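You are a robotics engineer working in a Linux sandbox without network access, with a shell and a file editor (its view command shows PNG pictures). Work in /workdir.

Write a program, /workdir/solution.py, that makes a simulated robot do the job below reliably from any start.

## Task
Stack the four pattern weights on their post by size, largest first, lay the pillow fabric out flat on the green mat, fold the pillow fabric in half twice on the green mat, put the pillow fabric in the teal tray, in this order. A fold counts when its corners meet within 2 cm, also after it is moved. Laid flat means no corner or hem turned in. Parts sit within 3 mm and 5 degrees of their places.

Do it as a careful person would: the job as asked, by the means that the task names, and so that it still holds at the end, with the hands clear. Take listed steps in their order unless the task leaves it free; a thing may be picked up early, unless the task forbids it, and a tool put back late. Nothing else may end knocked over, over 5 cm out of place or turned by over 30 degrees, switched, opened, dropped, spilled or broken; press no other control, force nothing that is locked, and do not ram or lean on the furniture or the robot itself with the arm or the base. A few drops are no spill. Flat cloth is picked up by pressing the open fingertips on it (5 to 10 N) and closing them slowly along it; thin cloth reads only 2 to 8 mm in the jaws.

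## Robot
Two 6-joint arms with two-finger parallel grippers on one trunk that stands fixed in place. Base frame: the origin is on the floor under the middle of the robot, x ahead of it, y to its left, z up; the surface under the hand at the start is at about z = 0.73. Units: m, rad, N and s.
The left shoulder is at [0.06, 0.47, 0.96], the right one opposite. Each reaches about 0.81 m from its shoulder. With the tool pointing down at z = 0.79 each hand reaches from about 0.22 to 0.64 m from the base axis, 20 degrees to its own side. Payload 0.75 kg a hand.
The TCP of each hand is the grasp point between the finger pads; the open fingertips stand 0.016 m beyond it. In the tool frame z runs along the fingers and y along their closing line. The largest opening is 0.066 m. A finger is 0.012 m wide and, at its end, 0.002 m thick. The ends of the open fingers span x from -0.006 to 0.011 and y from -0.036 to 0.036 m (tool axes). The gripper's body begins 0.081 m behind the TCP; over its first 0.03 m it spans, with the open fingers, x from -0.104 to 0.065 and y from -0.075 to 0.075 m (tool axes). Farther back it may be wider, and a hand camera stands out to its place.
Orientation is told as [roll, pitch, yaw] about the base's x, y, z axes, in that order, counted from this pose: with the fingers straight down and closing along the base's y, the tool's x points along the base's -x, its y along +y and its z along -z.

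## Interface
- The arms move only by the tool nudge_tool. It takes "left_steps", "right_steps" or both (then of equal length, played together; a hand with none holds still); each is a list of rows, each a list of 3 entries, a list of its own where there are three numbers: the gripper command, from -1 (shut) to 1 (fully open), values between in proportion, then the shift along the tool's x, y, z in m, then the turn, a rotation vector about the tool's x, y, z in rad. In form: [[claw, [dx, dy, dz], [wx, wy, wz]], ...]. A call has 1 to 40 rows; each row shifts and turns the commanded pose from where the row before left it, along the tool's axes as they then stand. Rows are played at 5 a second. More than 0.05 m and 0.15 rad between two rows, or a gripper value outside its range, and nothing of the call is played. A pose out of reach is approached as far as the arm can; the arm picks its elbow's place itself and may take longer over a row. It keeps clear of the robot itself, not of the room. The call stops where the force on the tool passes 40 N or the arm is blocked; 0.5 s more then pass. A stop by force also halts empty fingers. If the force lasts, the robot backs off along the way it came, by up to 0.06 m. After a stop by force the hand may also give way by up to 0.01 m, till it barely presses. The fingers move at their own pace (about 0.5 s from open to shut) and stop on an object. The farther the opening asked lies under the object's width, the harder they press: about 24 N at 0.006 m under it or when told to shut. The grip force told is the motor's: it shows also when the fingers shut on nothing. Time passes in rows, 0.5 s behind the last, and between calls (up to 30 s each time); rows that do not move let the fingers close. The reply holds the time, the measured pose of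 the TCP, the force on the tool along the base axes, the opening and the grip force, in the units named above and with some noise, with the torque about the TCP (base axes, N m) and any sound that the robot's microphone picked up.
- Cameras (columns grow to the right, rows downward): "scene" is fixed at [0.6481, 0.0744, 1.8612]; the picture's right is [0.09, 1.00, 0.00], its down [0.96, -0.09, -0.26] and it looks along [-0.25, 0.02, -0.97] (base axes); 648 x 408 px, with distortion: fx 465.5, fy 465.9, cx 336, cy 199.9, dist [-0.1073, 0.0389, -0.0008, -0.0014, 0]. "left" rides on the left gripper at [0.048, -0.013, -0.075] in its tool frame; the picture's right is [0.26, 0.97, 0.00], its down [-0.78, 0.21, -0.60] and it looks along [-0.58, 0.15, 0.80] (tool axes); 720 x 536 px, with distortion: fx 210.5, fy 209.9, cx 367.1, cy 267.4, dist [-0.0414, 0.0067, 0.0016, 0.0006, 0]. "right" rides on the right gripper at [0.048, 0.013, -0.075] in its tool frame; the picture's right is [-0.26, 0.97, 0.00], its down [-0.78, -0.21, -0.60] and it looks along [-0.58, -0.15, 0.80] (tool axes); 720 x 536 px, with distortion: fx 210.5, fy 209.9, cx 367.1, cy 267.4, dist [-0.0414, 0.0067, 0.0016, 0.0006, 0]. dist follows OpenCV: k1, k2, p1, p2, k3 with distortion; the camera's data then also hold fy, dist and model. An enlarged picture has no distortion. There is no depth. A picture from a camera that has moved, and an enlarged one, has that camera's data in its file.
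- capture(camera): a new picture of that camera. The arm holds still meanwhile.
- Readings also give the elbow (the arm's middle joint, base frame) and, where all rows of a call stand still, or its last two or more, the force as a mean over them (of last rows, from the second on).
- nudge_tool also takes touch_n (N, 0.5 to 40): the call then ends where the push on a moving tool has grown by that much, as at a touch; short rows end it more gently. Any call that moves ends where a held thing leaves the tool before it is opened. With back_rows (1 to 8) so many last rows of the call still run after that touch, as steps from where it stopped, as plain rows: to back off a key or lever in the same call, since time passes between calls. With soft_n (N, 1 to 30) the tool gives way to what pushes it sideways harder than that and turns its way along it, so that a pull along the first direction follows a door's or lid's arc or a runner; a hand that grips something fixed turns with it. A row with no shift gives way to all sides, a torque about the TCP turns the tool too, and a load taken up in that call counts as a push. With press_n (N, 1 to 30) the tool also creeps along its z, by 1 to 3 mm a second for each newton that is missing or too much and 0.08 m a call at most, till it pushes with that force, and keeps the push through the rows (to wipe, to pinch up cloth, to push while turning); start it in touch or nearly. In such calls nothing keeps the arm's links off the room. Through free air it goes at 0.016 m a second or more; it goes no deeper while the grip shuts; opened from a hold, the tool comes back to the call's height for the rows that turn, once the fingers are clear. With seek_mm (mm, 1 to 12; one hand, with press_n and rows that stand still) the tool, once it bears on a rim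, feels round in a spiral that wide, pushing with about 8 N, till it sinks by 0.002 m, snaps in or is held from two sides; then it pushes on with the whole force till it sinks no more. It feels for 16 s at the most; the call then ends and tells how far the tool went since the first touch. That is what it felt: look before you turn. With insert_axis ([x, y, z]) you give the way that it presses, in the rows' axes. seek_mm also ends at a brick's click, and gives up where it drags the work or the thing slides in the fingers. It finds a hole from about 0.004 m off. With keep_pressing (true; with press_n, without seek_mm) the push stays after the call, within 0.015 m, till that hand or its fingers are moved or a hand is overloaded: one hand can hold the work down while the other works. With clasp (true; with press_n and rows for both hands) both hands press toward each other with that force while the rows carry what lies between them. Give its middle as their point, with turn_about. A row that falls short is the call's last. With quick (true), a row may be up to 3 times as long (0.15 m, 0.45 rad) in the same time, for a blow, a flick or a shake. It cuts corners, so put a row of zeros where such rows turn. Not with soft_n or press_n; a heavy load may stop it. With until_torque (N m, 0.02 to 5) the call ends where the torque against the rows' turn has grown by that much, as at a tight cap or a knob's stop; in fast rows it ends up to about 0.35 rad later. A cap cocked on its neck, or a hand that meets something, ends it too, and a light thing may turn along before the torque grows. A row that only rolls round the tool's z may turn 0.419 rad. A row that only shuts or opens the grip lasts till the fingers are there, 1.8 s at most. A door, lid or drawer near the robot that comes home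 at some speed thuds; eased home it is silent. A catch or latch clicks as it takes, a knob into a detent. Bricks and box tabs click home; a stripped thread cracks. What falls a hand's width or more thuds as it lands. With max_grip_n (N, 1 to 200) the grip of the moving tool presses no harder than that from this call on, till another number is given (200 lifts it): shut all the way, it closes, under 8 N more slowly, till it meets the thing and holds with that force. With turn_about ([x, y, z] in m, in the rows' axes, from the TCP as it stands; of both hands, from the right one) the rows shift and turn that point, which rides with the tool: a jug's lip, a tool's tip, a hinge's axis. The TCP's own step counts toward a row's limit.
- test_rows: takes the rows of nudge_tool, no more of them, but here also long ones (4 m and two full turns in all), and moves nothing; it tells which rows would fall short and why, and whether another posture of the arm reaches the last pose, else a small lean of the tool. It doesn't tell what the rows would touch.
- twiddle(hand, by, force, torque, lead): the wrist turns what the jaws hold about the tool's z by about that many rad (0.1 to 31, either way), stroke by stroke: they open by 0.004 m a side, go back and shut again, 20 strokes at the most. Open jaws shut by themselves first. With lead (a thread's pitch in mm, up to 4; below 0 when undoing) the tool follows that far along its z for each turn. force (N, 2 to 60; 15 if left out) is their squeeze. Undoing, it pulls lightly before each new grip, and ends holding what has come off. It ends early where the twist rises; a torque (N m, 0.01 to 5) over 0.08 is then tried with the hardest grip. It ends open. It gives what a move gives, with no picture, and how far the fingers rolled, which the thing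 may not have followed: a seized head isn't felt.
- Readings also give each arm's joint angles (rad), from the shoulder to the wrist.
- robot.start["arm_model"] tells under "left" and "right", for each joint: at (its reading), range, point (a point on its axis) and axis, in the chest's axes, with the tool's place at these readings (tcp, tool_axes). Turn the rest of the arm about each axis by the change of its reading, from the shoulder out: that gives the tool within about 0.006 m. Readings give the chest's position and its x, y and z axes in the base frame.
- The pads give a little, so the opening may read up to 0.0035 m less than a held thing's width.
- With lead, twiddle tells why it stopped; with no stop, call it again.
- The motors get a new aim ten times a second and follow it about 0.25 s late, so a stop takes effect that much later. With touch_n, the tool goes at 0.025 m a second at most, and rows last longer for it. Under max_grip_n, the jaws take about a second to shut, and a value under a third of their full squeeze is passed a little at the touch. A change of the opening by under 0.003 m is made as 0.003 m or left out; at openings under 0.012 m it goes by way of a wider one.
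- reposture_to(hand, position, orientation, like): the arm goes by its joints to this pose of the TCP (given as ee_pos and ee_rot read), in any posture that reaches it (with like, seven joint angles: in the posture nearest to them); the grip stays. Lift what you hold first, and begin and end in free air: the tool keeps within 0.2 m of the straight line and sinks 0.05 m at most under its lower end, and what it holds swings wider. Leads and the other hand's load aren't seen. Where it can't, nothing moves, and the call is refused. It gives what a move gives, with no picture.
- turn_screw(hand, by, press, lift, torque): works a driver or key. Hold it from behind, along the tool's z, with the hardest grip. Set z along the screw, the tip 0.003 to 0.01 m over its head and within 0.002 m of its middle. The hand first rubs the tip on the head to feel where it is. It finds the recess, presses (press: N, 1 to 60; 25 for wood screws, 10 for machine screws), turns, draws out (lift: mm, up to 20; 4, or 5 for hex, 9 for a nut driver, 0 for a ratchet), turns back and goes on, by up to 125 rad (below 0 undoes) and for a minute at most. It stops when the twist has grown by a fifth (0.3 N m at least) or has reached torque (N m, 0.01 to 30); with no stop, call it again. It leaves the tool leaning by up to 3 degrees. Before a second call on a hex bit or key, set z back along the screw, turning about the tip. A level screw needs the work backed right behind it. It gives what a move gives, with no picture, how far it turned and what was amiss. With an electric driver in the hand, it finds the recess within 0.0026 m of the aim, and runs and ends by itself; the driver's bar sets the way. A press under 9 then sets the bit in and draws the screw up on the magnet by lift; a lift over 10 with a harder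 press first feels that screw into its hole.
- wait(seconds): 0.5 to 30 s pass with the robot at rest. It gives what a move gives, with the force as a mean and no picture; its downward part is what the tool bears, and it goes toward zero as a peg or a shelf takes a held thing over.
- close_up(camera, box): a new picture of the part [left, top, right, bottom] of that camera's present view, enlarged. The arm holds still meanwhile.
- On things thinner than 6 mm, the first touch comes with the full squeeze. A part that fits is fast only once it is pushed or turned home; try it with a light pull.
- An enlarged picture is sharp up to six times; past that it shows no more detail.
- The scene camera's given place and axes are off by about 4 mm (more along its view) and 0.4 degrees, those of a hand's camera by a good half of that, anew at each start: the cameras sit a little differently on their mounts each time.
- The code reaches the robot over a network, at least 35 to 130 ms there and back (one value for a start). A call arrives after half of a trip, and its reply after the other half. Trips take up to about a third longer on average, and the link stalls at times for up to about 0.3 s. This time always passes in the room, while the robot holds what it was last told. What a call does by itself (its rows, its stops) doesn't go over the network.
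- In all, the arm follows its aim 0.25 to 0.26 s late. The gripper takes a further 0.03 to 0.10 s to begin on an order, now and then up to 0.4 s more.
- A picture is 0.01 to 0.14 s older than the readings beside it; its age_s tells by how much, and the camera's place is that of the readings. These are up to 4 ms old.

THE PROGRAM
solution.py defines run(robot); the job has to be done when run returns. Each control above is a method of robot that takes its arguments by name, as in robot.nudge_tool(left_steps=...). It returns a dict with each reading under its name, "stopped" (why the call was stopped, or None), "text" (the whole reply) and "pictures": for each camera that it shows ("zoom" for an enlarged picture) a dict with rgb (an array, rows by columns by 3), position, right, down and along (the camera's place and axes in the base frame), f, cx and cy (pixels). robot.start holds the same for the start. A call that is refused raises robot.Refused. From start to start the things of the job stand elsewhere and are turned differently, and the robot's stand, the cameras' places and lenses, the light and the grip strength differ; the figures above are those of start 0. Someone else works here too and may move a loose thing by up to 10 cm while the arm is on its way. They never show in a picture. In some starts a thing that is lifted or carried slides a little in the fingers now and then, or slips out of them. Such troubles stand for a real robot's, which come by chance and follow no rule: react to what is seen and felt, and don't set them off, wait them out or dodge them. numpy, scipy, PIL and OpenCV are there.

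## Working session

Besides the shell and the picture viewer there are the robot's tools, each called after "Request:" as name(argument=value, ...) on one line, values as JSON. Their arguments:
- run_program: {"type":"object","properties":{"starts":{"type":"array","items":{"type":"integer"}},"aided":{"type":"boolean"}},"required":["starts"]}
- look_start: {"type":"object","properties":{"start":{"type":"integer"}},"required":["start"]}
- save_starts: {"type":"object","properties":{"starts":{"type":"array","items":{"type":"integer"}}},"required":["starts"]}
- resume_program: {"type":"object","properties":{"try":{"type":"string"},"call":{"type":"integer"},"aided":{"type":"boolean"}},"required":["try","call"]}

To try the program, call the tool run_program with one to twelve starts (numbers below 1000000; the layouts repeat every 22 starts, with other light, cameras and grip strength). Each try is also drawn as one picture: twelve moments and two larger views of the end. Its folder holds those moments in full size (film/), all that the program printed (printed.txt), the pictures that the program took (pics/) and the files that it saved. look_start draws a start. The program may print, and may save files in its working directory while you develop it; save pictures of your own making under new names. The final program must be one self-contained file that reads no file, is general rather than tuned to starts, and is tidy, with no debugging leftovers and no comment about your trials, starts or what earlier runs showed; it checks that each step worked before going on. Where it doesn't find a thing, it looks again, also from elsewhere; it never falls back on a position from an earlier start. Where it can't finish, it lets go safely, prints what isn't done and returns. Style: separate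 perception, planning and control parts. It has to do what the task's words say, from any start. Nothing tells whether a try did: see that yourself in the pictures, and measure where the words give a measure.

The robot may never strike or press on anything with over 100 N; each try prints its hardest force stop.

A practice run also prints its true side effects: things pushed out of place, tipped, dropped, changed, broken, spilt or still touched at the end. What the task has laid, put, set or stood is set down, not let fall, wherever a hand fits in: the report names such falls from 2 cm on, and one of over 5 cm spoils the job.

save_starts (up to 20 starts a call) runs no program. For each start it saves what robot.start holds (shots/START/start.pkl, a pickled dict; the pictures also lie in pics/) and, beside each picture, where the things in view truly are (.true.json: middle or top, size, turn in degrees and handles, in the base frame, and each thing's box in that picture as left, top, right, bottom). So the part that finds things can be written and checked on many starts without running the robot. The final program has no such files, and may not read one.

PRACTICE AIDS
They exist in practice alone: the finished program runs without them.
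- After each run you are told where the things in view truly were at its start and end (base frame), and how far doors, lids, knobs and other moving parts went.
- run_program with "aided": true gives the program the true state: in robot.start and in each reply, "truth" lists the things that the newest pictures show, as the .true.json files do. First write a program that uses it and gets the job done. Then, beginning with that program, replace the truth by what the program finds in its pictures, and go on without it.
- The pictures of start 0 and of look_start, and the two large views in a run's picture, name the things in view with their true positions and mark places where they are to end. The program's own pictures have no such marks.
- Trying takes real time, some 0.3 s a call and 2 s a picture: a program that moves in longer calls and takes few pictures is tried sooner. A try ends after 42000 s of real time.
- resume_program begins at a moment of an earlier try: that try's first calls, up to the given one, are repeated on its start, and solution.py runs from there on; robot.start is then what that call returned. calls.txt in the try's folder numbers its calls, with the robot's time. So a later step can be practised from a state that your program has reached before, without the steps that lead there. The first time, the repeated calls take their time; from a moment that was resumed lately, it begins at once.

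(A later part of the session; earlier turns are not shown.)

```bash
cd /workdir; cat src/80_fold.py
```

```text
def centre_on_crease(rig, grips):
    """Look from just above the grips, and tell them as shifted onto the fabric's middle line."""
    rig.move({hand: raised(grip, 0.02) for hand, grip in grips.items()}, rest=1)
    centred = {}
    for hand, grip in grips.items():
        across = unit(grip.axes[:2, 1])
        centred[hand] = shifted(grip, across * (mirror_line(rig.hand_view(hand), grip.point, across) or 0.0))
    return centred


def try_pleats(rig, grips, pleat, follow):
    """Gather pleats, while the hands follow the closing fingers by some shift.

    Jaws that have not got all layers cleanly let them out again; tells these hands."""
    if not press_down(rig, grips, pleat.push):
        raise Mishap("a hand was stopped on its way")
    close_along(rig, grips, follow, pleat.grip)
    rig.move({hand: raised(shifted(grip, follow), 0.012) for hand, grip in grips.items()}, speed=0.05, rest=2)
    for h in grips: log('PINCHED', h, rig.opening(h)); rig.hand_view(h)  #dev
    failed = [hand for hand in grips if not pleat.thickness[0] < rig.opening(hand) < pleat.thickness[1]]
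    if failed:
        press_down(rig, {hand: shifted(grips[hand], follow) for hand in failed})
        close_along(rig, failed, -follow, pleat.width)
        rig.move({hand: raised(grips[hand], 0.03) for hand in failed}, speed=0.1)
    return failed


def take_pleats(rig, grips, pleat, aside, follow=np.zeros(2)):
    """Get a clean pleat in both hands, trying a little aside if need be; tells the grips."""
    grips, failed = dict(grips), HANDS
    for way in (0, 1, -2, 1.5, -1):
        grips.update({hand: shifted(grips[hand], way * aside) for hand in failed})
        failed = try_pleats(rig, {hand: grips[hand] for hand in failed}, pleat, follow)
        if not failed:
            return {hand: shifted(grip, follow) for hand, grip in grips.items()}
    raise Mishap("the jaws get no clean hold of all layers")


def check_fold(seen, size):
    cg('FOLD'); log('NOTE size', ss(1000 * (np.sort(seen.box.size) - size)), round(seen.area / size.prod(), 3))  #dev
    if np.abs(np.sort(seen.box.size) - size).max() > 0.04:
        raise Mishap("the fabric's corners do not meet")
    return seen


def fold_lengthwise(rig, table, seen):
    """Lift the flat fabric by its middle line, so that its halves hang together, and trail it down as a strip."""
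    grips, ahead = plan_crease_grips(rig.arms, table, seen), seen.box.axes[:, 0]
    if not travel(rig, grips, CREASE_PLEAT.width):
        raise Mishap("a hand was stopped on its way")
    grips = take_pleats(rig, centre_on_crease(rig, grips), CREASE_PLEAT, 0.004 * leftward(ahead))
    for paths in plan_trail(grips, ahead):
        lead(rig, paths, speed=0.12, rest=2)
    unscoop(rig, HANDS, -ahead, 0.03)
    return check_fold(look_afresh(rig, table), STRIP_SIZE)


def turn_strip(rig, table, seen):
    """Turn the strip so that the end at which its lower layer stands out is the near one: that layer
    will go round the outside of the next fold. Tells the silhouette, and on which side it then is open."""
    side = lower_layers_end(rig.scene_view(above(seen.box.grown(-0.03).corners)), seen)
    swivel(rig, plan_strip_turn(rig.arms, table, seen.box, side), STROKING_JAWS)
    two(side)  #dev
    return check_fold(look_afresh(rig, table), STRIP_SIZE), side


def fold_crosswise(rig, table, seen, side):
    """Take the strip's near end, draw the strip within reach by it, and lay it on the far end."""
    grips, ahead = plan_end_grips(seen, side)
    if not travel(rig, grips, END_PLEAT.width):
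        raise Mishap("a hand was stopped on its way")
    relate()  #dev
    grips = take_pleats(rig, grips, END_PLEAT, -0.002 * ahead, END_PLEAT.width / 2 * ahead)
    middle = (grips["left"].point + grips["right"].point)[:2] / 2
    back = max(0.225, table.mat.corners[:, 0].min() - 0.075) - middle[0]
    lead(rig, plan_end_carry(rig.arms, table, grips, middle, ahead, [(0.0, 0.03, 0.3), (back, 0.19, 0.3)]), speed=0.1, rest=2)
    meeting, middle, ahead = plan_end_place(look_at_fabric(rig, table), grips, side)

    def lay(stations, **options):
        lead(rig, plan_end_carry(rig.arms, table, grips, middle, ahead, stations), **options)
        shot(rig, side)  #dev

    log('NOTE end', ss(1000 * middle))  #dev
    lay([(-0.215, 0.17, 0.3), (-0.13, 0.14, 0.3), (-0.062, 0.06, 0.3), (-0.054, 0.024, 0.3)], speed=0.08, rest=1)
    # The rear fingers draw back to let the end spring open; it falls forward as the front ones leave.
    lay([(-0.077, 0.032, 0.3)], speed=0.014, jaws=dict.fromkeys(HANDS, 0.05), rest=1)
    lay([(-0.059, 0.04, 0.3), (-0.029, 0.08, 0.3)], speed=0.05)
    seen = check_fold(look_afresh(rig, table), PACKET_SIZE)
    beyond = seen.tip_toward(ahead + SIDE[side] * leftward(ahead)).place - meeting
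    log('NOTE beyond', ss(1000 * beyond), ss(TC()[KEEP['rel'][0][0]] * 1000 - 1000 * meeting) if Spy.truth else '')  #dev
    if length(beyond + LOWEST_LAYER_SHORT * ahead) > CORNERS_MEET:
        raise Mishap("the strip's end has fallen beyond the other one")
    return seen


def turn_packet(rig, table, seen):
    swivel(rig, {"left": plan_packet_turn(rig.arms["left"], table, seen.box)}, FULL_OPENING)
    return check_fold(look_afresh(rig, table), PACKET_SIZE)


def corner_gap(rig, table, hand, corner, figure):
    """Measure a packet's loose corner. Tells the uppermost layer's, and how far that lies from the outermost one:
    along both hems, and over the lowest layer."""
    views = []
    for pose in plan_corner_looks(corner):
        travel(rig, {hand: pose}, FULL_OPENING, rest=1)
        views.append(rig.hand_view(hand, above(corner.place + list(product((-0.025, 0.11), (-0.025, 0.07))) @ corner.axes)))
    uppermost, outermost = uppermost_corner(views, corner, figure), outermost_corner(views, corner)
    if uppermost is None or outermost is None:
        raise Mishap("the packet's corners do not lie open on each other")
    height = uppermost[2] - TABLE_Z - table.floor_at(uppermost) - 0.001
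    note_gap(corner, uppermost, outermost, height)  #dev
    return corner._replace(place=uppermost[:2]), np.r_[corner.axes @ (uppermost - outermost)[:2], height]


def press_end(rig, corner):
    """Tip the packet's uppermost end forward: the grip has left a kink in it."""
    *approach, end = plan_end_press(corner)
    travel(rig, {"right": approach[0]}, STROKING_JAWS)
    rig.move({"right": approach}, speed=0.08)
    press_down(rig, {"right": end}, 10.0)
    lift_off(rig, ["right"])


def uncurl(rig, corner):
    """Bend the kink behind a corner the other way: raise a ridge there between the fingertips, and draw it flat again."""
    pose = over_corner(corner, (0.024, 0.008), 0.004)
    if travel(rig, {"right": pose}, 0.04) and press_down(rig, {"right": pose}, 6.0):
        for opening in (0.019, 0.043):
            rig.set_jaws({"right": opening}, rows=4)
    lift_off(rig, ["right"])


def even_corners(rig, table, seen, side, figure):
    """Lay the packet's uppermost corner down, and draw it forward till it meets the others."""
    press_end(rig, loose_corner(seen, side))
    for spare in (4, 3, 2, 1, 0):
        seen = check_fold(look_afresh(rig, table), PACKET_SIZE)
        corner = loose_corner(seen, side)
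        uppermost, gap = corner_gap(rig, table, "right", corner, figure)
        # The inner layer's corner lies about a centimetre ahead of the uppermost one, and is not drawn along.
        if spare and 0.009 < gap[0] < CORNERS_MEET + 0.011:
            rub(rig, "right", -gap[0] * corner.axes[0], plan_tug(seen, corner), 3.0)
        elif spare > 1 and gap[2] > 0.007:
            uncurl(rig, uppermost)
        else:
            break
    if length(gap) > CORNERS_MEET:
        raise Mishap("the fabric's corners do not meet")


def take_packet(rig, table):
    """Scoop up the packet's closed end. The finger that bears on it holds still, or it would drag the upper half along."""
    for width in PACKET_PLEAT.width + np.array([0.0, 0.007, -0.005, 0.012]):
        seen = look_afresh(rig, table)
        grips = {"left": plan_scoop(rig.arms["left"], table, seen, width)}
        travel(rig, grips, width)
        if not try_pleats(rig, grips, PACKET_PLEAT._replace(width=width), -width / 2 * seen.box.axes[:, 1]):
            return
    raise Mishap("the jaws get no clean hold of all layers")


def put_in_tray(rig, table, side, figure):
    """Take the packet by its closed end and draw it over the tray's wall, so that its layers stay lying on each other."""
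    take_packet(rig, table)
    survey(rig, table)
    tray = table.vessels["teal tray"].outline
    lead(rig, {"left": plan_tray_entry(tray)}, speed=0.08, rest=1)
    unscoop(rig, ["left"], tray.axes[:, 1], 0.036)
    seen = check_fold(look_afresh(rig, table), PACKET_SIZE)
    log('NOTE in', round(1000 * table.vessels["teal tray"].outline.depth(seen.rim).min()))  #dev
    if table.vessels["teal tray"].outline.depth(seen.rim).min() < -0.01:
        raise Mishap("the packet hangs over the tray's wall")
    if length(corner_gap(rig, table, "left", loose_corner(seen, side), figure)[1]) > CORNERS_MEET:
        raise Mishap("the fabric's corners have parted in the tray")


def put_fabric_away(rig, table, to_do):
    """Spread the fabric, fold it and put it in the tray; after a mishap it is taken up afresh."""
    tried = []
    for spare in reversed(range(FABRIC_ROUNDS)):
        try:
            to_do[:] = STEPS[1:]
            set_down(rig, table)
            flat = spread_out(rig, table, tried)
            log('NOTE FLAT', round(Spy.t), true_slant()); draw(rig); KEEP['figure'] = flat.corner_figure()  #dev
            to_do.pop(0)
            strip, side = turn_strip(rig, table, fold_lengthwise(rig, table, flat))
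            packet = turn_packet(rig, table, fold_crosswise(rig, table, strip, side))
            even_corners(rig, table, packet, side, flat.corner_figure())
            to_do.pop(0)
            put_in_tray(rig, table, side, flat.corner_figure())
            if Spy.t < KEEP.get('again', 0): continue  #dev
            to_do.pop(0)
            return
        except Mishap:
            log('NOTE MISHAP', traceback.format_exc().split('Mishap: ')[-1].strip())  #dev
            if not spare:
                raise


def withdraw(rig, table):
    """Set down whatever the hands still hold, and take them clear."""
    if rig.jaws["right"] == 0 and rig.holds("right"):
        set_weight_down(rig, table)
    set_down(rig, table)
    park(rig)


def run(robot):
    rig, table, to_do = Rig(robot), None, list(STEPS)
    try:
        table = Table(calibrate(rig))
        stack_weights(rig, table)
        put_fabric_away(rig, table, to_do)
    except (StepFailed, robot.Refused) as trouble:
        print(f"Stopped, as {trouble}. Not done: {'; '.join(to_do)}.")
    try:
        withdraw(rig, table)
    except (StepFailed, robot.Refused) as trouble:
        print(f"The hands are not clear, as {trouble}.")
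```

```bash
cd /workdir; cat src/00_head.py src/15_things.py src/38_weight_plan.py
```

```text
"""Stack the pattern weights on their post, then spread, fold and put away the pillow fabric.

Parts, in order: geometry, perception (pictures to places), planning (places to
hand poses), control (hand poses to robot calls) and the job that ties them up.

All places are told in the base frame as pinned to the cutting mat: its inch grid
is the target against which the scene camera and both arms are calibrated.
"""
import re
from collections import namedtuple
from itertools import product

import cv2
import numpy as np
from scipy import ndimage
from scipy.interpolate import interp1d
from scipy.optimize import least_squares, minimize
from scipy.spatial.transform import Rotation

STEPS = ("stack the weights on their post", "lay the fabric out flat", "fold it in half twice", "put it in the teal tray")
FABRIC_ROUNDS = 14
HANDS = ("left", "right")
OTHER = {"left": "right", "right": "left"}
SIDE = {"left": 1.0, "right": -1.0}
TABLE_Z = 0.73
GRID_PITCH = 0.0254
MAT_SIZE = np.array([0.42, 0.52])
MAT_WARMTH = -0.22  # the logarithm of its red over its blue, in white light
FULL_OPENING = 0.066
FINGERTIP = np.array([0.003, 0.0, 0.0155])  # from the TCP, in tool axes
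FABRIC_SIZE = np.array([0.31, 0.435])
STRIP_SIZE = FABRIC_SIZE * [0.5, 1]  # folded once
PACKET_SIZE = FABRIC_SIZE / 2  # folded twice
CORNERS_MEET = 0.0185  # the 2 cm that a fold may be off, less what measuring it may miss
LOWEST_LAYER_SHORT = 0.01  # how far the first fold leaves the lower layer behind the upper one, at one end
WEIGHT_DIAMETERS = (0.058, 0.050, 0.042, 0.034)
WEIGHT_THICKNESS = 0.014
WEIGHT_HOLE = 0.011
WEIGHT_UNDER_TIPS = 0.0025  # how far a held weight stands out below the fingertips
POST_BASE_DIAMETER = 0.09
POST_BASE_HEIGHT = 0.012
POST_HEIGHT = 0.084
TRAVEL_HEIGHT = 0.125
PINCH_PUSH = 4.5
FABRIC_GRIP = 0.002  # the opening that holds the fabric without creasing it for good
AIR_GRIP = 0.0008  # the opening that holds a single corner
STROKING_JAWS = 0.006
PLEAT_WIDTH = 0.048  # how much of a hem a pinch gathers
HEM_SPAN = 0.35  # between two hands that hold a long hem taut by its gathered ends
TOOL_DOWN = np.diag([-1.0, 1.0, -1.0])
UP = np.array([0.0, 0.0, 1.0])


class StepFailed(Exception):
    """A step of the job cannot be completed."""


class Mishap(StepFailed):
    """The fabric has not gone as meant, and has to be taken up afresh."""


# ======================================================================== geometry

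Pose = namedtuple("Pose", "point axes")


def turn(vector):
    """Rotation matrix of a rotation vector."""
    return cv2.Rodrigues(np.asarray(vector, float))[0]


def turn_vector(matrix):
    return Rotation.from_matrix(matrix).as_rotvec()


def length(vectors):
    return np.linalg.norm(vectors, axis=-1)


def unit(vectors):
    return np.asarray(vectors) / np.maximum(length(vectors), 1e-9)[..., None]


def bearing(vector):
    return float(np.arctan2(vector[1], vector[0]))


def wrapped(angle):
    return (angle + np.pi) % (2 * np.pi) - np.pi


def heading(angle):
    return np.stack([np.cos(angle), np.sin(angle)], -1)


def leftward(vector):
    """A plane vector turned by a quarter turn."""
    return np.array([-vector[1], vector[0]])


def above(places, height=0.0):
    """Points at a height over the table."""
    places = np.asarray(places, float)[..., :2]
    return np.concatenate([places, np.full_like(places[..., :1], TABLE_Z + height)], -1)


def blend(first, second, share):
    swing = turn_vector(first.axes.T @ second.axes)
    return Pose(first.point + share * (second.point - first.point), first.axes @ turn(share * swing))


class Rectangle(namedtuple("Rectangle", "middle size yaw")):
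    """A rectangle on the table; its first axis is the one nearer to the base's x."""

    @classmethod
    def around(cls, places):
        middle, size, degrees = cv2.minAreaRect(np.float32(places[:, :2] * 1000))
        quarters = round(degrees / 90)
        size = size[::-1] if quarters % 2 else size
        return cls(np.array(middle) / 1000, np.array(size) / 1000, np.radians(degrees - 90 * quarters))

    @property
    def axes(self):
        return np.array([heading(self.yaw), leftward(heading(self.yaw))]).T

    @property
    def corners(self):
        return self.place(np.array([[-1, -1], [1, -1], [1, 1], [-1, 1]]) * self.size / 2)

    @property
    def diagonals(self):
        """The directions in which the corners point."""
        return heading(self.yaw + np.pi / 4 * np.array([-3, -1, 1, 3]))

    def grown(self, margin):
        return self._replace(size=self.size + 2 * margin)

    def place(self, local):
        return self.middle + np.asarray(local) @ self.axes.T

    def local(self, places):
        return (np.asarray(places)[..., :2] - self.middle) @ self.axes

    def depth(self, places):
        """How far places lie inside the outline; negative outside."""
        return (self.size / 2 - np.abs(self.local(places))).min(-1)


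WORK_AREA = Rectangle(np.array([0.5, 0.0]), np.array([0.66, 1.3]), 0.0)


class EdgeMap(TopView):
    """A map in which outlines are sought: each place tells how clearly, and which way, an edge runs there."""

    def __init__(self, view, middle, spread, size, step, height):
        super().__init__(view, middle, spread + size / 2 + 4 * step, step, height)
        light = np.log(cv2.GaussianBlur(np.float32(self.rgb), (0, 0), 1.2) + 25)
        along_x, along_y = np.gradient(light, axis=(0, 1))
        doubled = ((along_x + 1j * along_y) ** 2).sum(-1)
        self.edges = doubled / (np.abs(doubled) + 0.04 * np.sqrt(np.abs(doubled)) + 1e-4)
        self.ignore(self.rgb.max(-1) == 0)
        self.sought = length(self.places - np.asarray(middle)[:2]) <= spread

    def ignore(self, mask):
        self.edges[ndimage.binary_dilation(mask, iterations=4)] = 0

    def match(self, outline, normals):
        """The place about which an outline fits best, and how well, from 0 to 1."""
        cells = np.round(outline / self.step).astype(int)
        half = np.abs(cells).max()
        stencil = np.zeros((2 * half + 1, 2 * half + 1), complex)
        np.add.at(stencil, tuple((cells + half).T), np.exp(2j * normals) / len(normals))
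        scores = sum(cv2.filter2D(np.float32(part(self.edges)), -1, np.float32(part(stencil)))
                     for part in (np.real, np.imag))
        best = np.unravel_index(np.argmax(scores * self.sought), scores.shape)
        around = tuple(slice(max(index - 2, 0), index + 3) for index in best)
        weights = np.maximum(scores[around] - 0.9 * scores[best], 1e-9)
        return np.average(self.places[around].reshape(-1, 2), axis=0, weights=weights.ravel()), float(scores[best])


def find_disc(view, near, spread, diameters, height, step=0.001):
    """The middle of level, concentric circles near a place, and how well they show."""
    angles = np.tile(np.linspace(0, 2 * np.pi, 720, endpoint=False), len(diameters))
    outline = heading(angles) * np.repeat(diameters, 720)[:, None] / 2
    return EdgeMap(view, near, spread, max(diameters), step, height).match(outline, angles)


def find_rim(view, near, spread, size, height):
    """The rim of a tray or basket near a place, and how well it shows; the pale shelf may hide a part of it."""
    edges = EdgeMap(view, near, spread, length(size), 0.002, height)
    _, saturation, value = hue_saturation_value(edges.rgb)
    edges.ignore(edges.opened((saturation < 0.17) & (value > 0.55), 0.03))
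    run = np.linspace(-0.43, 0.43, 100)
    sides = np.concatenate([np.c_[np.full_like(run, side), run] for side in (-0.5, 0.5)])
    outline, normals = np.r_[sides, sides[:, ::-1]] * size, np.repeat([0, np.pi / 2], len(sides))

    def best_of(yaws):
        return max((edges.match(outline @ turn(yaw * UP)[:2, :2].T, normals + yaw) + (yaw,) for yaw in yaws),
                   key=lambda fit: fit[1])

    middle, score, yaw = best_of(best_of(np.arange(-0.78, 0.78, 0.03))[2] + np.arange(-0.02, 0.021, 0.01))
    return Rectangle(middle, np.array(size), yaw), score


def teal_patch(view):
    """The middle of the largest teal thing on the table."""
    top = TopView(view, (0.5, 0.0), 0.75, 0.003, 0.02)
    hue, saturation, value = hue_saturation_value(top.rgb)
    patches = top.patches(top.closed((hue > 176) & (hue < 215) & (saturation > 0.22) & (value > 0.15), 0.01), 0.004)
    return Rectangle.around(top.outline(max(patches, key=np.sum))).middle if patches else None


def find_weight(view, diameter, near, spread, foot, step=0.0007):
    """The middle of a weight that lies at a height over the table, and how well it shows."""
    return find_disc(view, near, spread, [diameter, diameter, WEIGHT_HOLE], foot + WEIGHT_THICKNESS, step)


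def find_post(view, near, spread, step=0.0005, least_score=0.45):
    middle, score = find_disc(view, near, spread, [POST_BASE_DIAMETER], POST_BASE_HEIGHT, step)
    log('post', middle, round(score, 2), off_truth('weight post', middle))  #dev
    return middle if score > least_score else None


Obstacle = namedtuple("Obstacle", "outline height")
Vessel = namedtuple("Vessel", "rim_size wall height floor")
VESSELS = {"teal tray": Vessel((0.197, 0.257), 0.003, 0.04, 0.004),
           "basket": Vessel((0.215, 0.195), 0.005, 0.06, 0.005),
           "weight tray": Vessel((0.17, 0.15), 0.01, 0.012, 0.007)}


class Table:
    """Where things were last seen."""

    def __init__(self, mat):
        self.mat = mat
        self.post = None
        self.weights = {}
        self.vessels = {}

    @property
    def obstacles(self):
        post = [Obstacle(Rectangle(self.post, np.full(2, width), 0.0), height)
                for width, height in ((0.95 * POST_BASE_DIAMETER, POST_BASE_HEIGHT), (0.05, POST_HEIGHT))]
        return list(self.vessels.values()) + post

    def vessel_at(self, place):
        return next((name for name, vessel in self.vessels.items() if vessel.outline.depth(place) > 0), None)

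    def floor_at(self, place):
        name = self.vessel_at(place)
        return VESSELS[name].floor if name else 0.0

    def see_post(self, view):
        near, spread = (self.mat.middle, 0.55) if self.post is None else (self.post, 0.2)
        seen = find_post(view, near, spread, 0.002)
        self.post = self.post if seen is None else seen

    def see_vessel(self, view, name, near, spread=0.12):
        kind = VESSELS[name]
        rim, score = find_rim(view, near, spread, kind.rim_size, kind.height)
        log(name, rim.middle, round(score, 2), off_truth(name, rim.middle))  #dev
        if score > (0.45 if name in self.vessels else 0.33):
            self.vessels[name] = Obstacle(rim.grown(kind.wall / 2), kind.height)

    def see_weight(self, view, diameter, near, spread, step=0.0007):
        """Look for a loose weight, in its tray or on the table."""
        middle, score = find_weight(view, diameter, near, spread, self.floor_at(near), step)
        middle, score = find_weight(view, diameter, middle, 0.015, self.floor_at(middle), step)
        log('weight', diameter, middle, round(score, 2), off_truth(diameter, middle))  #dev
        if score > 0.66:
            self.weights[diameter] = middle
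        return score > 0.66


def plan_threading(arm, post):
    """The hand's axes for sliding a weight down the post."""
    pose, cost = hand_pose(arm, above(post + 0.015 * arm.outward(post), POST_BASE_HEIGHT), level=True)
    if cost > 10:
        raise StepFailed("the post is out of reach")
    return pose.axes


def plan_weight_grasp(arm, table, diameter, opening):
    """The pose that takes a weight, leaning as it will at the post, with the fingers clear of its neighbours."""
    place = table.weights[diameter]
    point = above(place, table.floor_at(place) + WEIGHT_UNDER_TIPS)
    at_post = plan_threading(arm, table.post)
    fingers = np.array([(x, side * (opening / 2 + 0.006), 0) for x in (-0.009, 0, 0.009) for side in (-1, 1)])
    inside = table.vessels.get(table.vessel_at(place))

    def cost(twist):
        axes = turn(twist * UP) @ at_post
        gaps = [length((point + fingers @ axes.T)[:, :2] - middle).min() - other / 2
                for other, middle in table.weights.items() if other < diameter]
        gaps.append(clearance(table.obstacles, point + hand_shape(opening) @ axes.T, inside).min())
        return 0.001 * abs(twist) - min(0.008, *gaps) + max(arm.overreach(point, axes), 0)

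    return Pose(point, turn(min(np.arange(-1.7, 1.7, 0.1), key=cost) * UP) @ at_post)
```

```bash
cd /workdir; cat src/50_rig.py src/55_hands.py src/60_calib.py
```

```text
# ========================================================================= control

class Rig:
    """The robot, moved by true fingertip poses and seen through calibrated cameras."""

    ROWS_A_SECOND = 5
    ROWS_A_CALL = 40
    # Friction leaves each joint about this far behind its command (rad), and weight this far beyond.
    LAG = np.array([0.003, 0.010, 0.008, 0.002, 0.003, 0.004])
    DROOP = np.array([0.0, 0.010, 0.008, 0.0, 0.0, 0.0])

    def __init__(self, robot):
        self.robot = robot
        self.reading = start = robot.start
        chest = Pose(np.array(start["chest position"]), np.array(start["chest axes"]).T)
        self.arms = {hand: ArmModel(start["arm_model"][hand], chest) for hand in HANDS}
        self.gains = {name: colour_gains(View(start["pictures"][name])) for name in ("scene", *HANDS)}
        self.cameras = {name: View(start["pictures"][name], gains) for name, gains in self.gains.items()}
        self.scene = self.cameras["scene"]
        self.command = {hand: self.read_pose(hand) for hand in HANDS}
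        self.aim = {hand: self.angles(hand) for hand in HANDS}
        self.lead = {hand: np.zeros(6) for hand in HANDS}
        self.jaws = {hand: FULL_OPENING for hand in HANDS}
        self.adrift = set(HANDS)
        for hand, arm in self.arms.items():
            tool, camera = self.read_pose(hand), self.cameras[hand].pose
            arm.mount = Pose((camera.point - tool.point) @ tool.axes - FINGERTIP, tool.axes.T @ camera.axes)

    # ---- readings

    def read_pose(self, hand):
        axes = Rotation.from_euler("xyz", self.reading[hand + "_ee_rot"]).as_matrix() @ TOOL_DOWN
        return Pose(np.array(self.reading[hand + "_ee_pos"]), axes)

    def angles(self, hand):
        """The joint angles, refined by the pose reading, which has more digits."""
        arm = self.arms[hand]
        told = np.array(self.reading[hand + "_joint angles"])[arm.JOINTS]
        refined, miss = arm.solve(self.read_pose(hand), told, arm.read_pose, ease=0.0, bent=False)
        return refined if miss < 3e-4 else told

    def tip(self, hand):
        return self.arms[hand].tip_pose(self.angles(hand))

    def goal(self, hand):
        """The fingertip pose last asked for."""
        return self.arms[hand].tip_pose(self.aim[hand])

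    def miss(self, hand):
        return np.clip(self.goal(hand).point - self.tip(hand).point, -0.006, 0.006)

    def opening(self, hand):
        return self.reading[hand + "_opening"]

    def holds(self, hand):
        return self.jaws[hand] < self.opening(hand) - 0.0012

    def push(self, hand):
        """How hard the hand bears down."""
        return self.reading[hand + "_wrist_force"][2]

    # ---- cameras

    def view(self, camera, around):
        """A camera's whole picture, or an enlarged one of the part around some points."""
        if around is None:
            picture = self.robot.capture(camera=camera)["pictures"][camera]
        else:
            picture = self.robot.close_up(camera=camera, box=self.cameras[camera].box_around(around))["pictures"]["zoom"]
        view = View(picture, self.gains[camera])
        view.pose = self.cameras[camera].pose
        return view

    def hand_view(self, hand, around=None):
        self.cameras[hand].pose = self.arms[hand].camera_pose(self.angles(hand))
        return self.view(hand, around)

    def scene_view(self, around=None):
        return self.view("scene", around)

    # ---- motion

    def move(self, paths, speed=0.2, jaws=None, rest=0, **options):
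        """Lead the fingertips of one or both hands through poses, in step; False if stopped on the way."""
        arms = [self.arms[hand] for hand in paths]
        rows = [np.array([self.aim[hand] for hand in paths])]
        for goals in zip(*([path] if isinstance(path, Pose) else path for path in paths.values())):
            rows.extend(plan_leg(arms, rows[-1], goals, speed / self.ROWS_A_SECOND))
        return self.follow(dict(zip(paths, np.swapaxes(rows[1:] + rows[-1:] * rest, 0, 1))), jaws, **options)

    def steer(self, hand, pose, speed=0.06):
        """Move to a pose, aiming past it by as much as the hand has missed its last goal."""
        return self.move({hand: Pose(pose.point + self.miss(hand), pose.axes)}, speed)

    def set_jaws(self, jaws, rows=1, rest=0, **options):
        """Open or shut the jaws, evenly over some rows, with the arms still."""
        return self.play({hand: [self.command[hand]] * (rows + rest) for hand in jaws}, jaws, rows, **options)

    def follow(self, tracks, jaws=None, **options):
        """Play joint tracks, commanding each joint ahead of its aim by what friction holds it back."""
        for hand in sorted(self.adrift.intersection(tracks)):
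            if self.goal(hand).point[2] > TABLE_Z + 0.025:
                self.anchor(hand, self.aim[hand])
        commands = {hand: [] for hand in tracks}
        for hand, track in tracks.items():
            for angles in track:
                self.lead[hand] = np.clip(self.lead[hand] + 3 * (angles - self.aim[hand]), -self.LAG, self.LAG)
                self.aim[hand] = angles
                commands[hand].append(self.arms[hand].read_pose(angles + self.lead[hand] - self.DROOP))
        return self.play(commands, jaws or {}, **options)

    def swing(self, hand, pose):
        """Go to a pose in free air by the joints: rows cannot lead the wrist through its straight posture."""
        if not self.anchor(hand, self.arms[hand].solve(pose, self.aim[hand] * [1, 1, 1, 0, 1, 0], bent=False)[0]):
            raise Mishap("an arm cannot take its posture")

    def anchor(self, hand, angles):
        """Set an arm's command outright. Rows are relative to it, and it is unknown at first and after a stop."""
        pose = self.arms[hand].read_pose(angles - self.DROOP)
        orientation = Rotation.from_matrix(pose.axes @ TOOL_DOWN).as_euler("xyz")
        try:
            self.reading = self.robot.reposture_to(hand=hand, position=pose.point.tolist(),
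                                                   orientation=orientation.tolist(),
                                                   like=np.insert(angles, 2, 0.0).tolist())
        except self.robot.Refused:
            log('NOTE REFUSED', traceback.format_exc()[-200:].strip().splitlines()[-1])  #dev
            return False
        self.command[hand], self.aim[hand] = pose, angles
        self.adrift.discard(hand)
        return True

    def play(self, commands, jaws, jaw_rows=None, **options):
        """Go through commanded TCP poses; False if stopped by force or by the end of the reach.

        Soft things that settle in the jaws also end a call, so the rest is then played on."""
        total = len(next(iter(commands.values())))
        widths = {hand: np.interp(np.arange(total) + 1, [0, jaw_rows or total],
                                  [self.jaws[hand], jaws.get(hand, self.jaws[hand])]) for hand in commands}
        self.jaws.update(jaws)
        done = 0
        while done < total:
            rows, origins = self.rows_for(commands, widths, done)
            self.reading = self.robot.nudge_tool(**rows, **options)
            if not self.reading["stopped"] and "out of reach" not in self.reading["text"]:
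                done = origins[-1] + 1
                continue
            log('STOP', self.reading["stopped"])  #dev
            self.adrift.update(HANDS)
            settled = re.search(r"row (\d+).*left the tool", self.reading["text"])
            for hand in commands if settled else HANDS:
                self.command[hand] = self.arms[hand].read_pose(self.angles(hand) - self.DROOP)
            if not settled:
                for hand in HANDS:
                    self.aim[hand], self.lead[hand] = self.angles(hand), np.zeros(6)
                return False
            done = origins[min(int(settled[1]), len(origins)) - 1]
        return True

    def rows_for(self, commands, widths, first):
        """The rows of one call, from a given pose on, and the pose that each row leads toward."""
        rows, origins = {hand + "_steps": [] for hand in commands}, []
        for index in range(first, len(next(iter(commands.values())))):
            legs = {hand: (self.command[hand], poses[index]) for hand, poses in commands.items()}
            parts = 1 + int(max(max(length(end.point - begin.point) / 0.0495,
                                    length(turn_vector(begin.axes.T @ end.axes)) / 0.149)
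                                for begin, end in legs.values()))
            if len(origins) + parts > self.ROWS_A_CALL:
                break
            origins += [index] * parts
            for (hand, leg), part in product(legs.items(), range(1, parts + 1)):
                last, pose = self.command[hand], blend(*leg, part / parts)
                rows[hand + "_steps"].append([float(np.clip(2 * widths[hand][index] / FULL_OPENING - 1, -1, 1)),
                                              ((pose.point - last.point) @ last.axes).round(7).tolist(),
                                              turn_vector(last.axes.T @ pose.axes).round(7).tolist()])
                self.command[hand] = pose
        return rows, origins


def travel(rig, poses, opening=None, rest=0):
    """Go over everything on the table to above the given poses."""
    paths = {}
    for hand, pose in poses.items():
        paths[hand] = [end if end.point[2] > TABLE_Z + TRAVEL_HEIGHT else Pose(above(end.point, TRAVEL_HEIGHT), end.axes)
                       for end in (rig.goal(hand), pose)]
    return rig.move(paths, speed=0.23, jaws=None if opening is None else dict.fromkeys(poses, opening), rest=rest)


def lead(rig, paths, **options):
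    """Move hands that have the fabric; a stop on the way is a mishap."""
    if not rig.move(paths, **options):
        raise Mishap("a hand was stopped on its way")


def carry(rig, table, facings, stations, speed=0.2, rest=0):
    """Lead the hands that hold the fabric through stations."""
    lead(rig, plan_carry(rig.arms, table, facings, stations), speed=speed, rest=rest)


def press_down(rig, poses, push=PINCH_PUSH):
    """Set the fingertips of one or both hands down with a push; False if they are stopped on the way."""
    if max(rig.goal(hand).point[2] - pose.point[2] for hand, pose in poses.items()) > 0.025:
        rig.move({hand: raised(pose, 0.012) for hand, pose in poses.items()})
    touches = {hand: shifted(pose, rig.miss(hand)[:2]) for hand, pose in poses.items()}
    for again in range(4):
        aims = {hand: [touch, rig.arms[hand].pressing(touch, rig.aim[hand], push)][bool(again):] for hand, touch in touches.items()}
        if not rig.move(aims, speed=0.06):
            return False
        where(rig, *aims)  #dev
        errors = {hand: rig.tip(hand).point[2] - touch.point[2] for hand, touch in touches.items()}
        touches = {hand: raised(touches[hand], error) for hand, error in errors.items() if abs(error) > 0.0015}
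        if not touches:
            break
    return True


def sweep(rig, ends, opening):
    """Draw fingertips that bear on the fabric along the table to their ends."""
    for _ in range(2):
        rig.move({hand: shifted(rig.goal(hand), end - rig.tip(hand).point[:2]) for hand, end in ends.items()},
                 speed=0.04, jaws=dict.fromkeys(ends, opening))
        where(rig)  #dev
    [rig.hand_view(h) for h in ends if KEEP.get('peek')]  #dev


def close_along(rig, hands, shift, opening):
    """Open or shut the jaws slowly, while the hands go along the table by some shift."""
    rig.move({hand: [shifted(rig.goal(hand), share * shift) for share in np.linspace(0, 1, 9)[1:]] for hand in hands},
             jaws=dict.fromkeys(hands, opening))


def lift_off(rig, hands):
    rig.move({hand: Pose(rig.tip(hand).point + 0.07 * UP, rig.goal(hand).axes) for hand in hands}, speed=0.15)


def gather(rig, hand, pose):
    """Take hold of the uppermost fold of a heap: a bunch of folds would tangle in the jaws."""
    for height in np.arange(0.031, 0.0, -0.008):
        rig.set_jaws({hand: HEAP_BITE.opening})
        rig.move({hand: raised(pose, height)}, speed=0.12)
        where(rig, hand); rig.hand_view(hand)  #dev
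        rig.set_jaws({hand: AIR_GRIP}, rows=4)
        log('PINCHED', hand, rig.opening(hand))  #dev
        if rig.opening(hand) > 0.005:
            let_go(rig, [hand], 0.02)
            raise Mishap("the jaws have caught more than a fold")
        if rig.opening(hand) > 0.0015:
            break
    rig.move({hand: raised(pose, height + 0.03)}, speed=0.1)
    rig.hand_view(hand)  #dev


def pinch(rig, hand, pose):
    """Gather a pleat of the uppermost layer between the fingertips; tells where they were set down."""
    press_down(rig, {hand: pose})
    grip = rig.tip(hand)
    rig.set_jaws({hand: FABRIC_GRIP})
    rig.move({hand: raised(pose, 0.035)}, speed=0.1)
    log('PINCHED', hand, rig.opening(hand)); rig.hand_view(hand)  #dev
    return grip


def let_go(rig, hands, opening):
    """Open the jaws and draw the fingers straight up."""
    rig.set_jaws(dict.fromkeys(hands, opening))
    lift_off(rig, hands)


def unpinch(rig, table, grips, corners):
    """Set the held corners of a hem down in their places.

    The hands come down toward each other, so that the loose ends trail out behind them and are not
    turned under. The opening fingers then draw the pleats out flat."""
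    across = unit(corners["left"].place - corners["right"].place)
    ends = {hand: plan_release(rig.arms[hand], table, grips[hand], corners[hand]) for hand in HANDS}
    rig.move({hand: raised(shifted(end, -0.008 * SIDE[hand] * across), 0.02) for hand, end in ends.items()}, speed=0.12)
    pleats = {hand: end for hand, end in ends.items() if grips[hand] is not HANGING_GRIP}
    press_down(rig, {hand: shifted(end, -0.034 * SIDE[hand] * across) for hand, end in pleats.items()})
    for hand, end in pleats.items():
        sweep(rig, {hand: end.point[:2] + 0.003 * SIDE[hand] * across}, PLEAT_WIDTH)
    lift_off(rig, pleats)
    for hand in set(ends) - set(pleats):
        rig.move({hand: raised(ends[hand], 0.004)}, speed=0.1)
        let_go(rig, [hand], FULL_OPENING)


def unscoop(rig, hands, outward, opening):
    """Let go of a crease by drawing the outer fingers away, so that it falls outward."""
    poses = {hand: rig.goal(hand) for hand in hands}
    rig.move({hand: Pose(point + np.copysign(opening / 2, axes[:2, 1] @ outward) * axes[:, 1], axes)
              for hand, (point, axes) in poses.items()}, 0.04, dict.fromkeys(hands, opening))
    lift_off(rig, hands)


def swivel(rig, paths, opening):
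    """Turn folded fabric on the mat under the fingertips."""
    starts = {hand: path[0] for hand, path in paths.items()}
    if not (travel(rig, starts, opening) and press_down(rig, starts, 7.5)):
        raise Mishap("a hand was stopped on its way")
    rig.move({hand: [Pose(pose.point + rig.goal(hand).point - path[0].point, pose.axes) for pose in path[1:]]
              for hand, path in paths.items()}, speed=0.06)
    where(rig)  #dev
    lift_off(rig, paths)
    rig.move({hand: shifted(rig.goal(hand), -0.08 * rig.arms[hand].outward(path[-1].point)) for hand, path in paths.items()})


def rub(rig, hand, shift, starts, push=1.5):
    """Hold the fabric down with one hand, and let the other one's fingertips slide lightly over it."""
    if travel(rig, starts, STROKING_JAWS):
        press_down(rig, {OTHER[hand]: starts[OTHER[hand]]}, 11.0)
        press_down(rig, {hand: starts[hand]}, push)
        rig.move({hand: shifted(rig.goal(hand), shift)}, speed=0.04)
        lift_off(rig, HANDS)


def stroke(rig, table, strokes, push=PINCH_PUSH):
    """Shift the fabric under the fingertips of one or both hands; a stroke tells a place and a shift."""
    plans = {hand: plan_stroke(rig.arms[hand], table, *path) for hand, path in strokes.items()}
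    poses = {hand: pose for hand, (pose, _) in plans.items()}
    if max(cost for _, cost in plans.values()) < 10 and travel(rig, poses, STROKING_JAWS):
        press_down(rig, poses, push)
        sweep(rig, {hand: rig.tip(hand).point[:2] + shift for hand, (_, shift) in strokes.items()}, STROKING_JAWS)
        lift_off(rig, strokes)


# ============================================================================= job

def park(rig, hands=HANDS):
    """Take the hands up and to the sides, out of the scene camera's view of the table."""
    for _ in range(3):
        paths = {}
        for hand in hands:
            arm, now = rig.arms[hand], rig.goal(hand)
            facing = heading(-SIDE[hand] * 1.2)
            end = Pose(above(arm.shoulder[:2] + 0.27 * facing, 0.27), hand_axes(facing))
            halfway = blend(now, end, 0.3)
            if rig.aim[hand][4] < 0:
                rig.move({hand: Pose(np.maximum(now.point, above(now.point, 0.16)), now.axes)})
                rig.swing(hand, end)
                halfway = end
            paths[hand] = [Pose(np.r_[halfway.point[:2], max(halfway.point[2], TABLE_Z + 0.18)], halfway.axes), end]
        if rig.move(paths, speed=0.23):
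            return
    raise StepFailed("an arm is held up")


def calibrate(rig):
    """Find the mat, and correct the scene camera and both arms against its grid."""
    park(rig)
    where(rig)  #dev
    mat = find_mat(rig.scene_view())
    if mat is None:
        raise StepFailed("the green mat is not to be seen")
    for _ in range(3):
        view = rig.scene_view(above(mat.grown(0.02).corners))
        pose = camera_pose_on_mat(view, mat)
        if pose is not None:
            pose = match_mat_outline(view, mat, pose)
            log('scene', mat, pose.point - rig.scene.pose.point, np.degrees(turn_vector(pose.axes @ rig.scene.pose.axes.T)))  #dev
            rig.scene.pose = pose
            break
    # Forward and sideways place, height, the hand's turn away from the arm's line, and its lean.
    stations = [(0.42, 0.16, 0.26, 0.2, 0.2), (0.35, 0.13, 0.06, 0.7, 0.0), (0.45, 0.13, 0.05, 1.3, 0.3),
                (0.55, 0.15, 0.10, 0.6, 0.6), (0.58, 0.24, 0.13, -0.3, 0.25), (0.50, 0.34, 0.14, -1.1, 0.0),
                (0.36, 0.34, 0.13, -1.0, 0.0), (0.33, 0.20, 0.10, -0.4, 0.3), (0.44, 0.16, 0.05, -0.9, 0.5),
                (0.36, 0.16, 0.14, 0.0, 0.1)]
    for x, y, height, twist, lean in stations:
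        goals = {}
        for hand, arm in rig.arms.items():
            place = np.array([x, SIDE[hand] * y])
            outward = arm.outward(place)
            facing = heading(bearing(outward) + SIDE[hand] * twist)
            goals[hand] = Pose(above(place, height), hand_axes(facing, lean, outward))
        rig.move(goals, rest=1)
        for h in HANDS: log('lag', h, 1000 * (rig.angles(h) - rig.aim[h]), 1000 * rig.lead[h], rig.aim[h])  #dev
        for hand, arm in rig.arms.items():
            view = rig.hand_view(hand)
            pose = camera_pose_on_mat(view, mat, far_off=not arm.sightings)
            log(hand, pose and ((1000 * (pose.point - view.pose.point)).round(1), np.degrees(turn_vector(pose.axes @ view.pose.axes.T)).round(2)))  #dev
            if pose is not None:
                arm.calibrate(rig.angles(hand), pose)
    if min(len(arm.sightings) for arm in rig.arms.values()) < 4:
        raise StepFailed("the hands' cameras cannot make out the mat's grid")
    KEEP['mat'] = tuple(mat); KEEP['off'] = np.r_[mat.middle - Spy.truth['green mat']['top'][:2], 0] if Spy.truth else np.zeros(3)  #dev
    return mat
```

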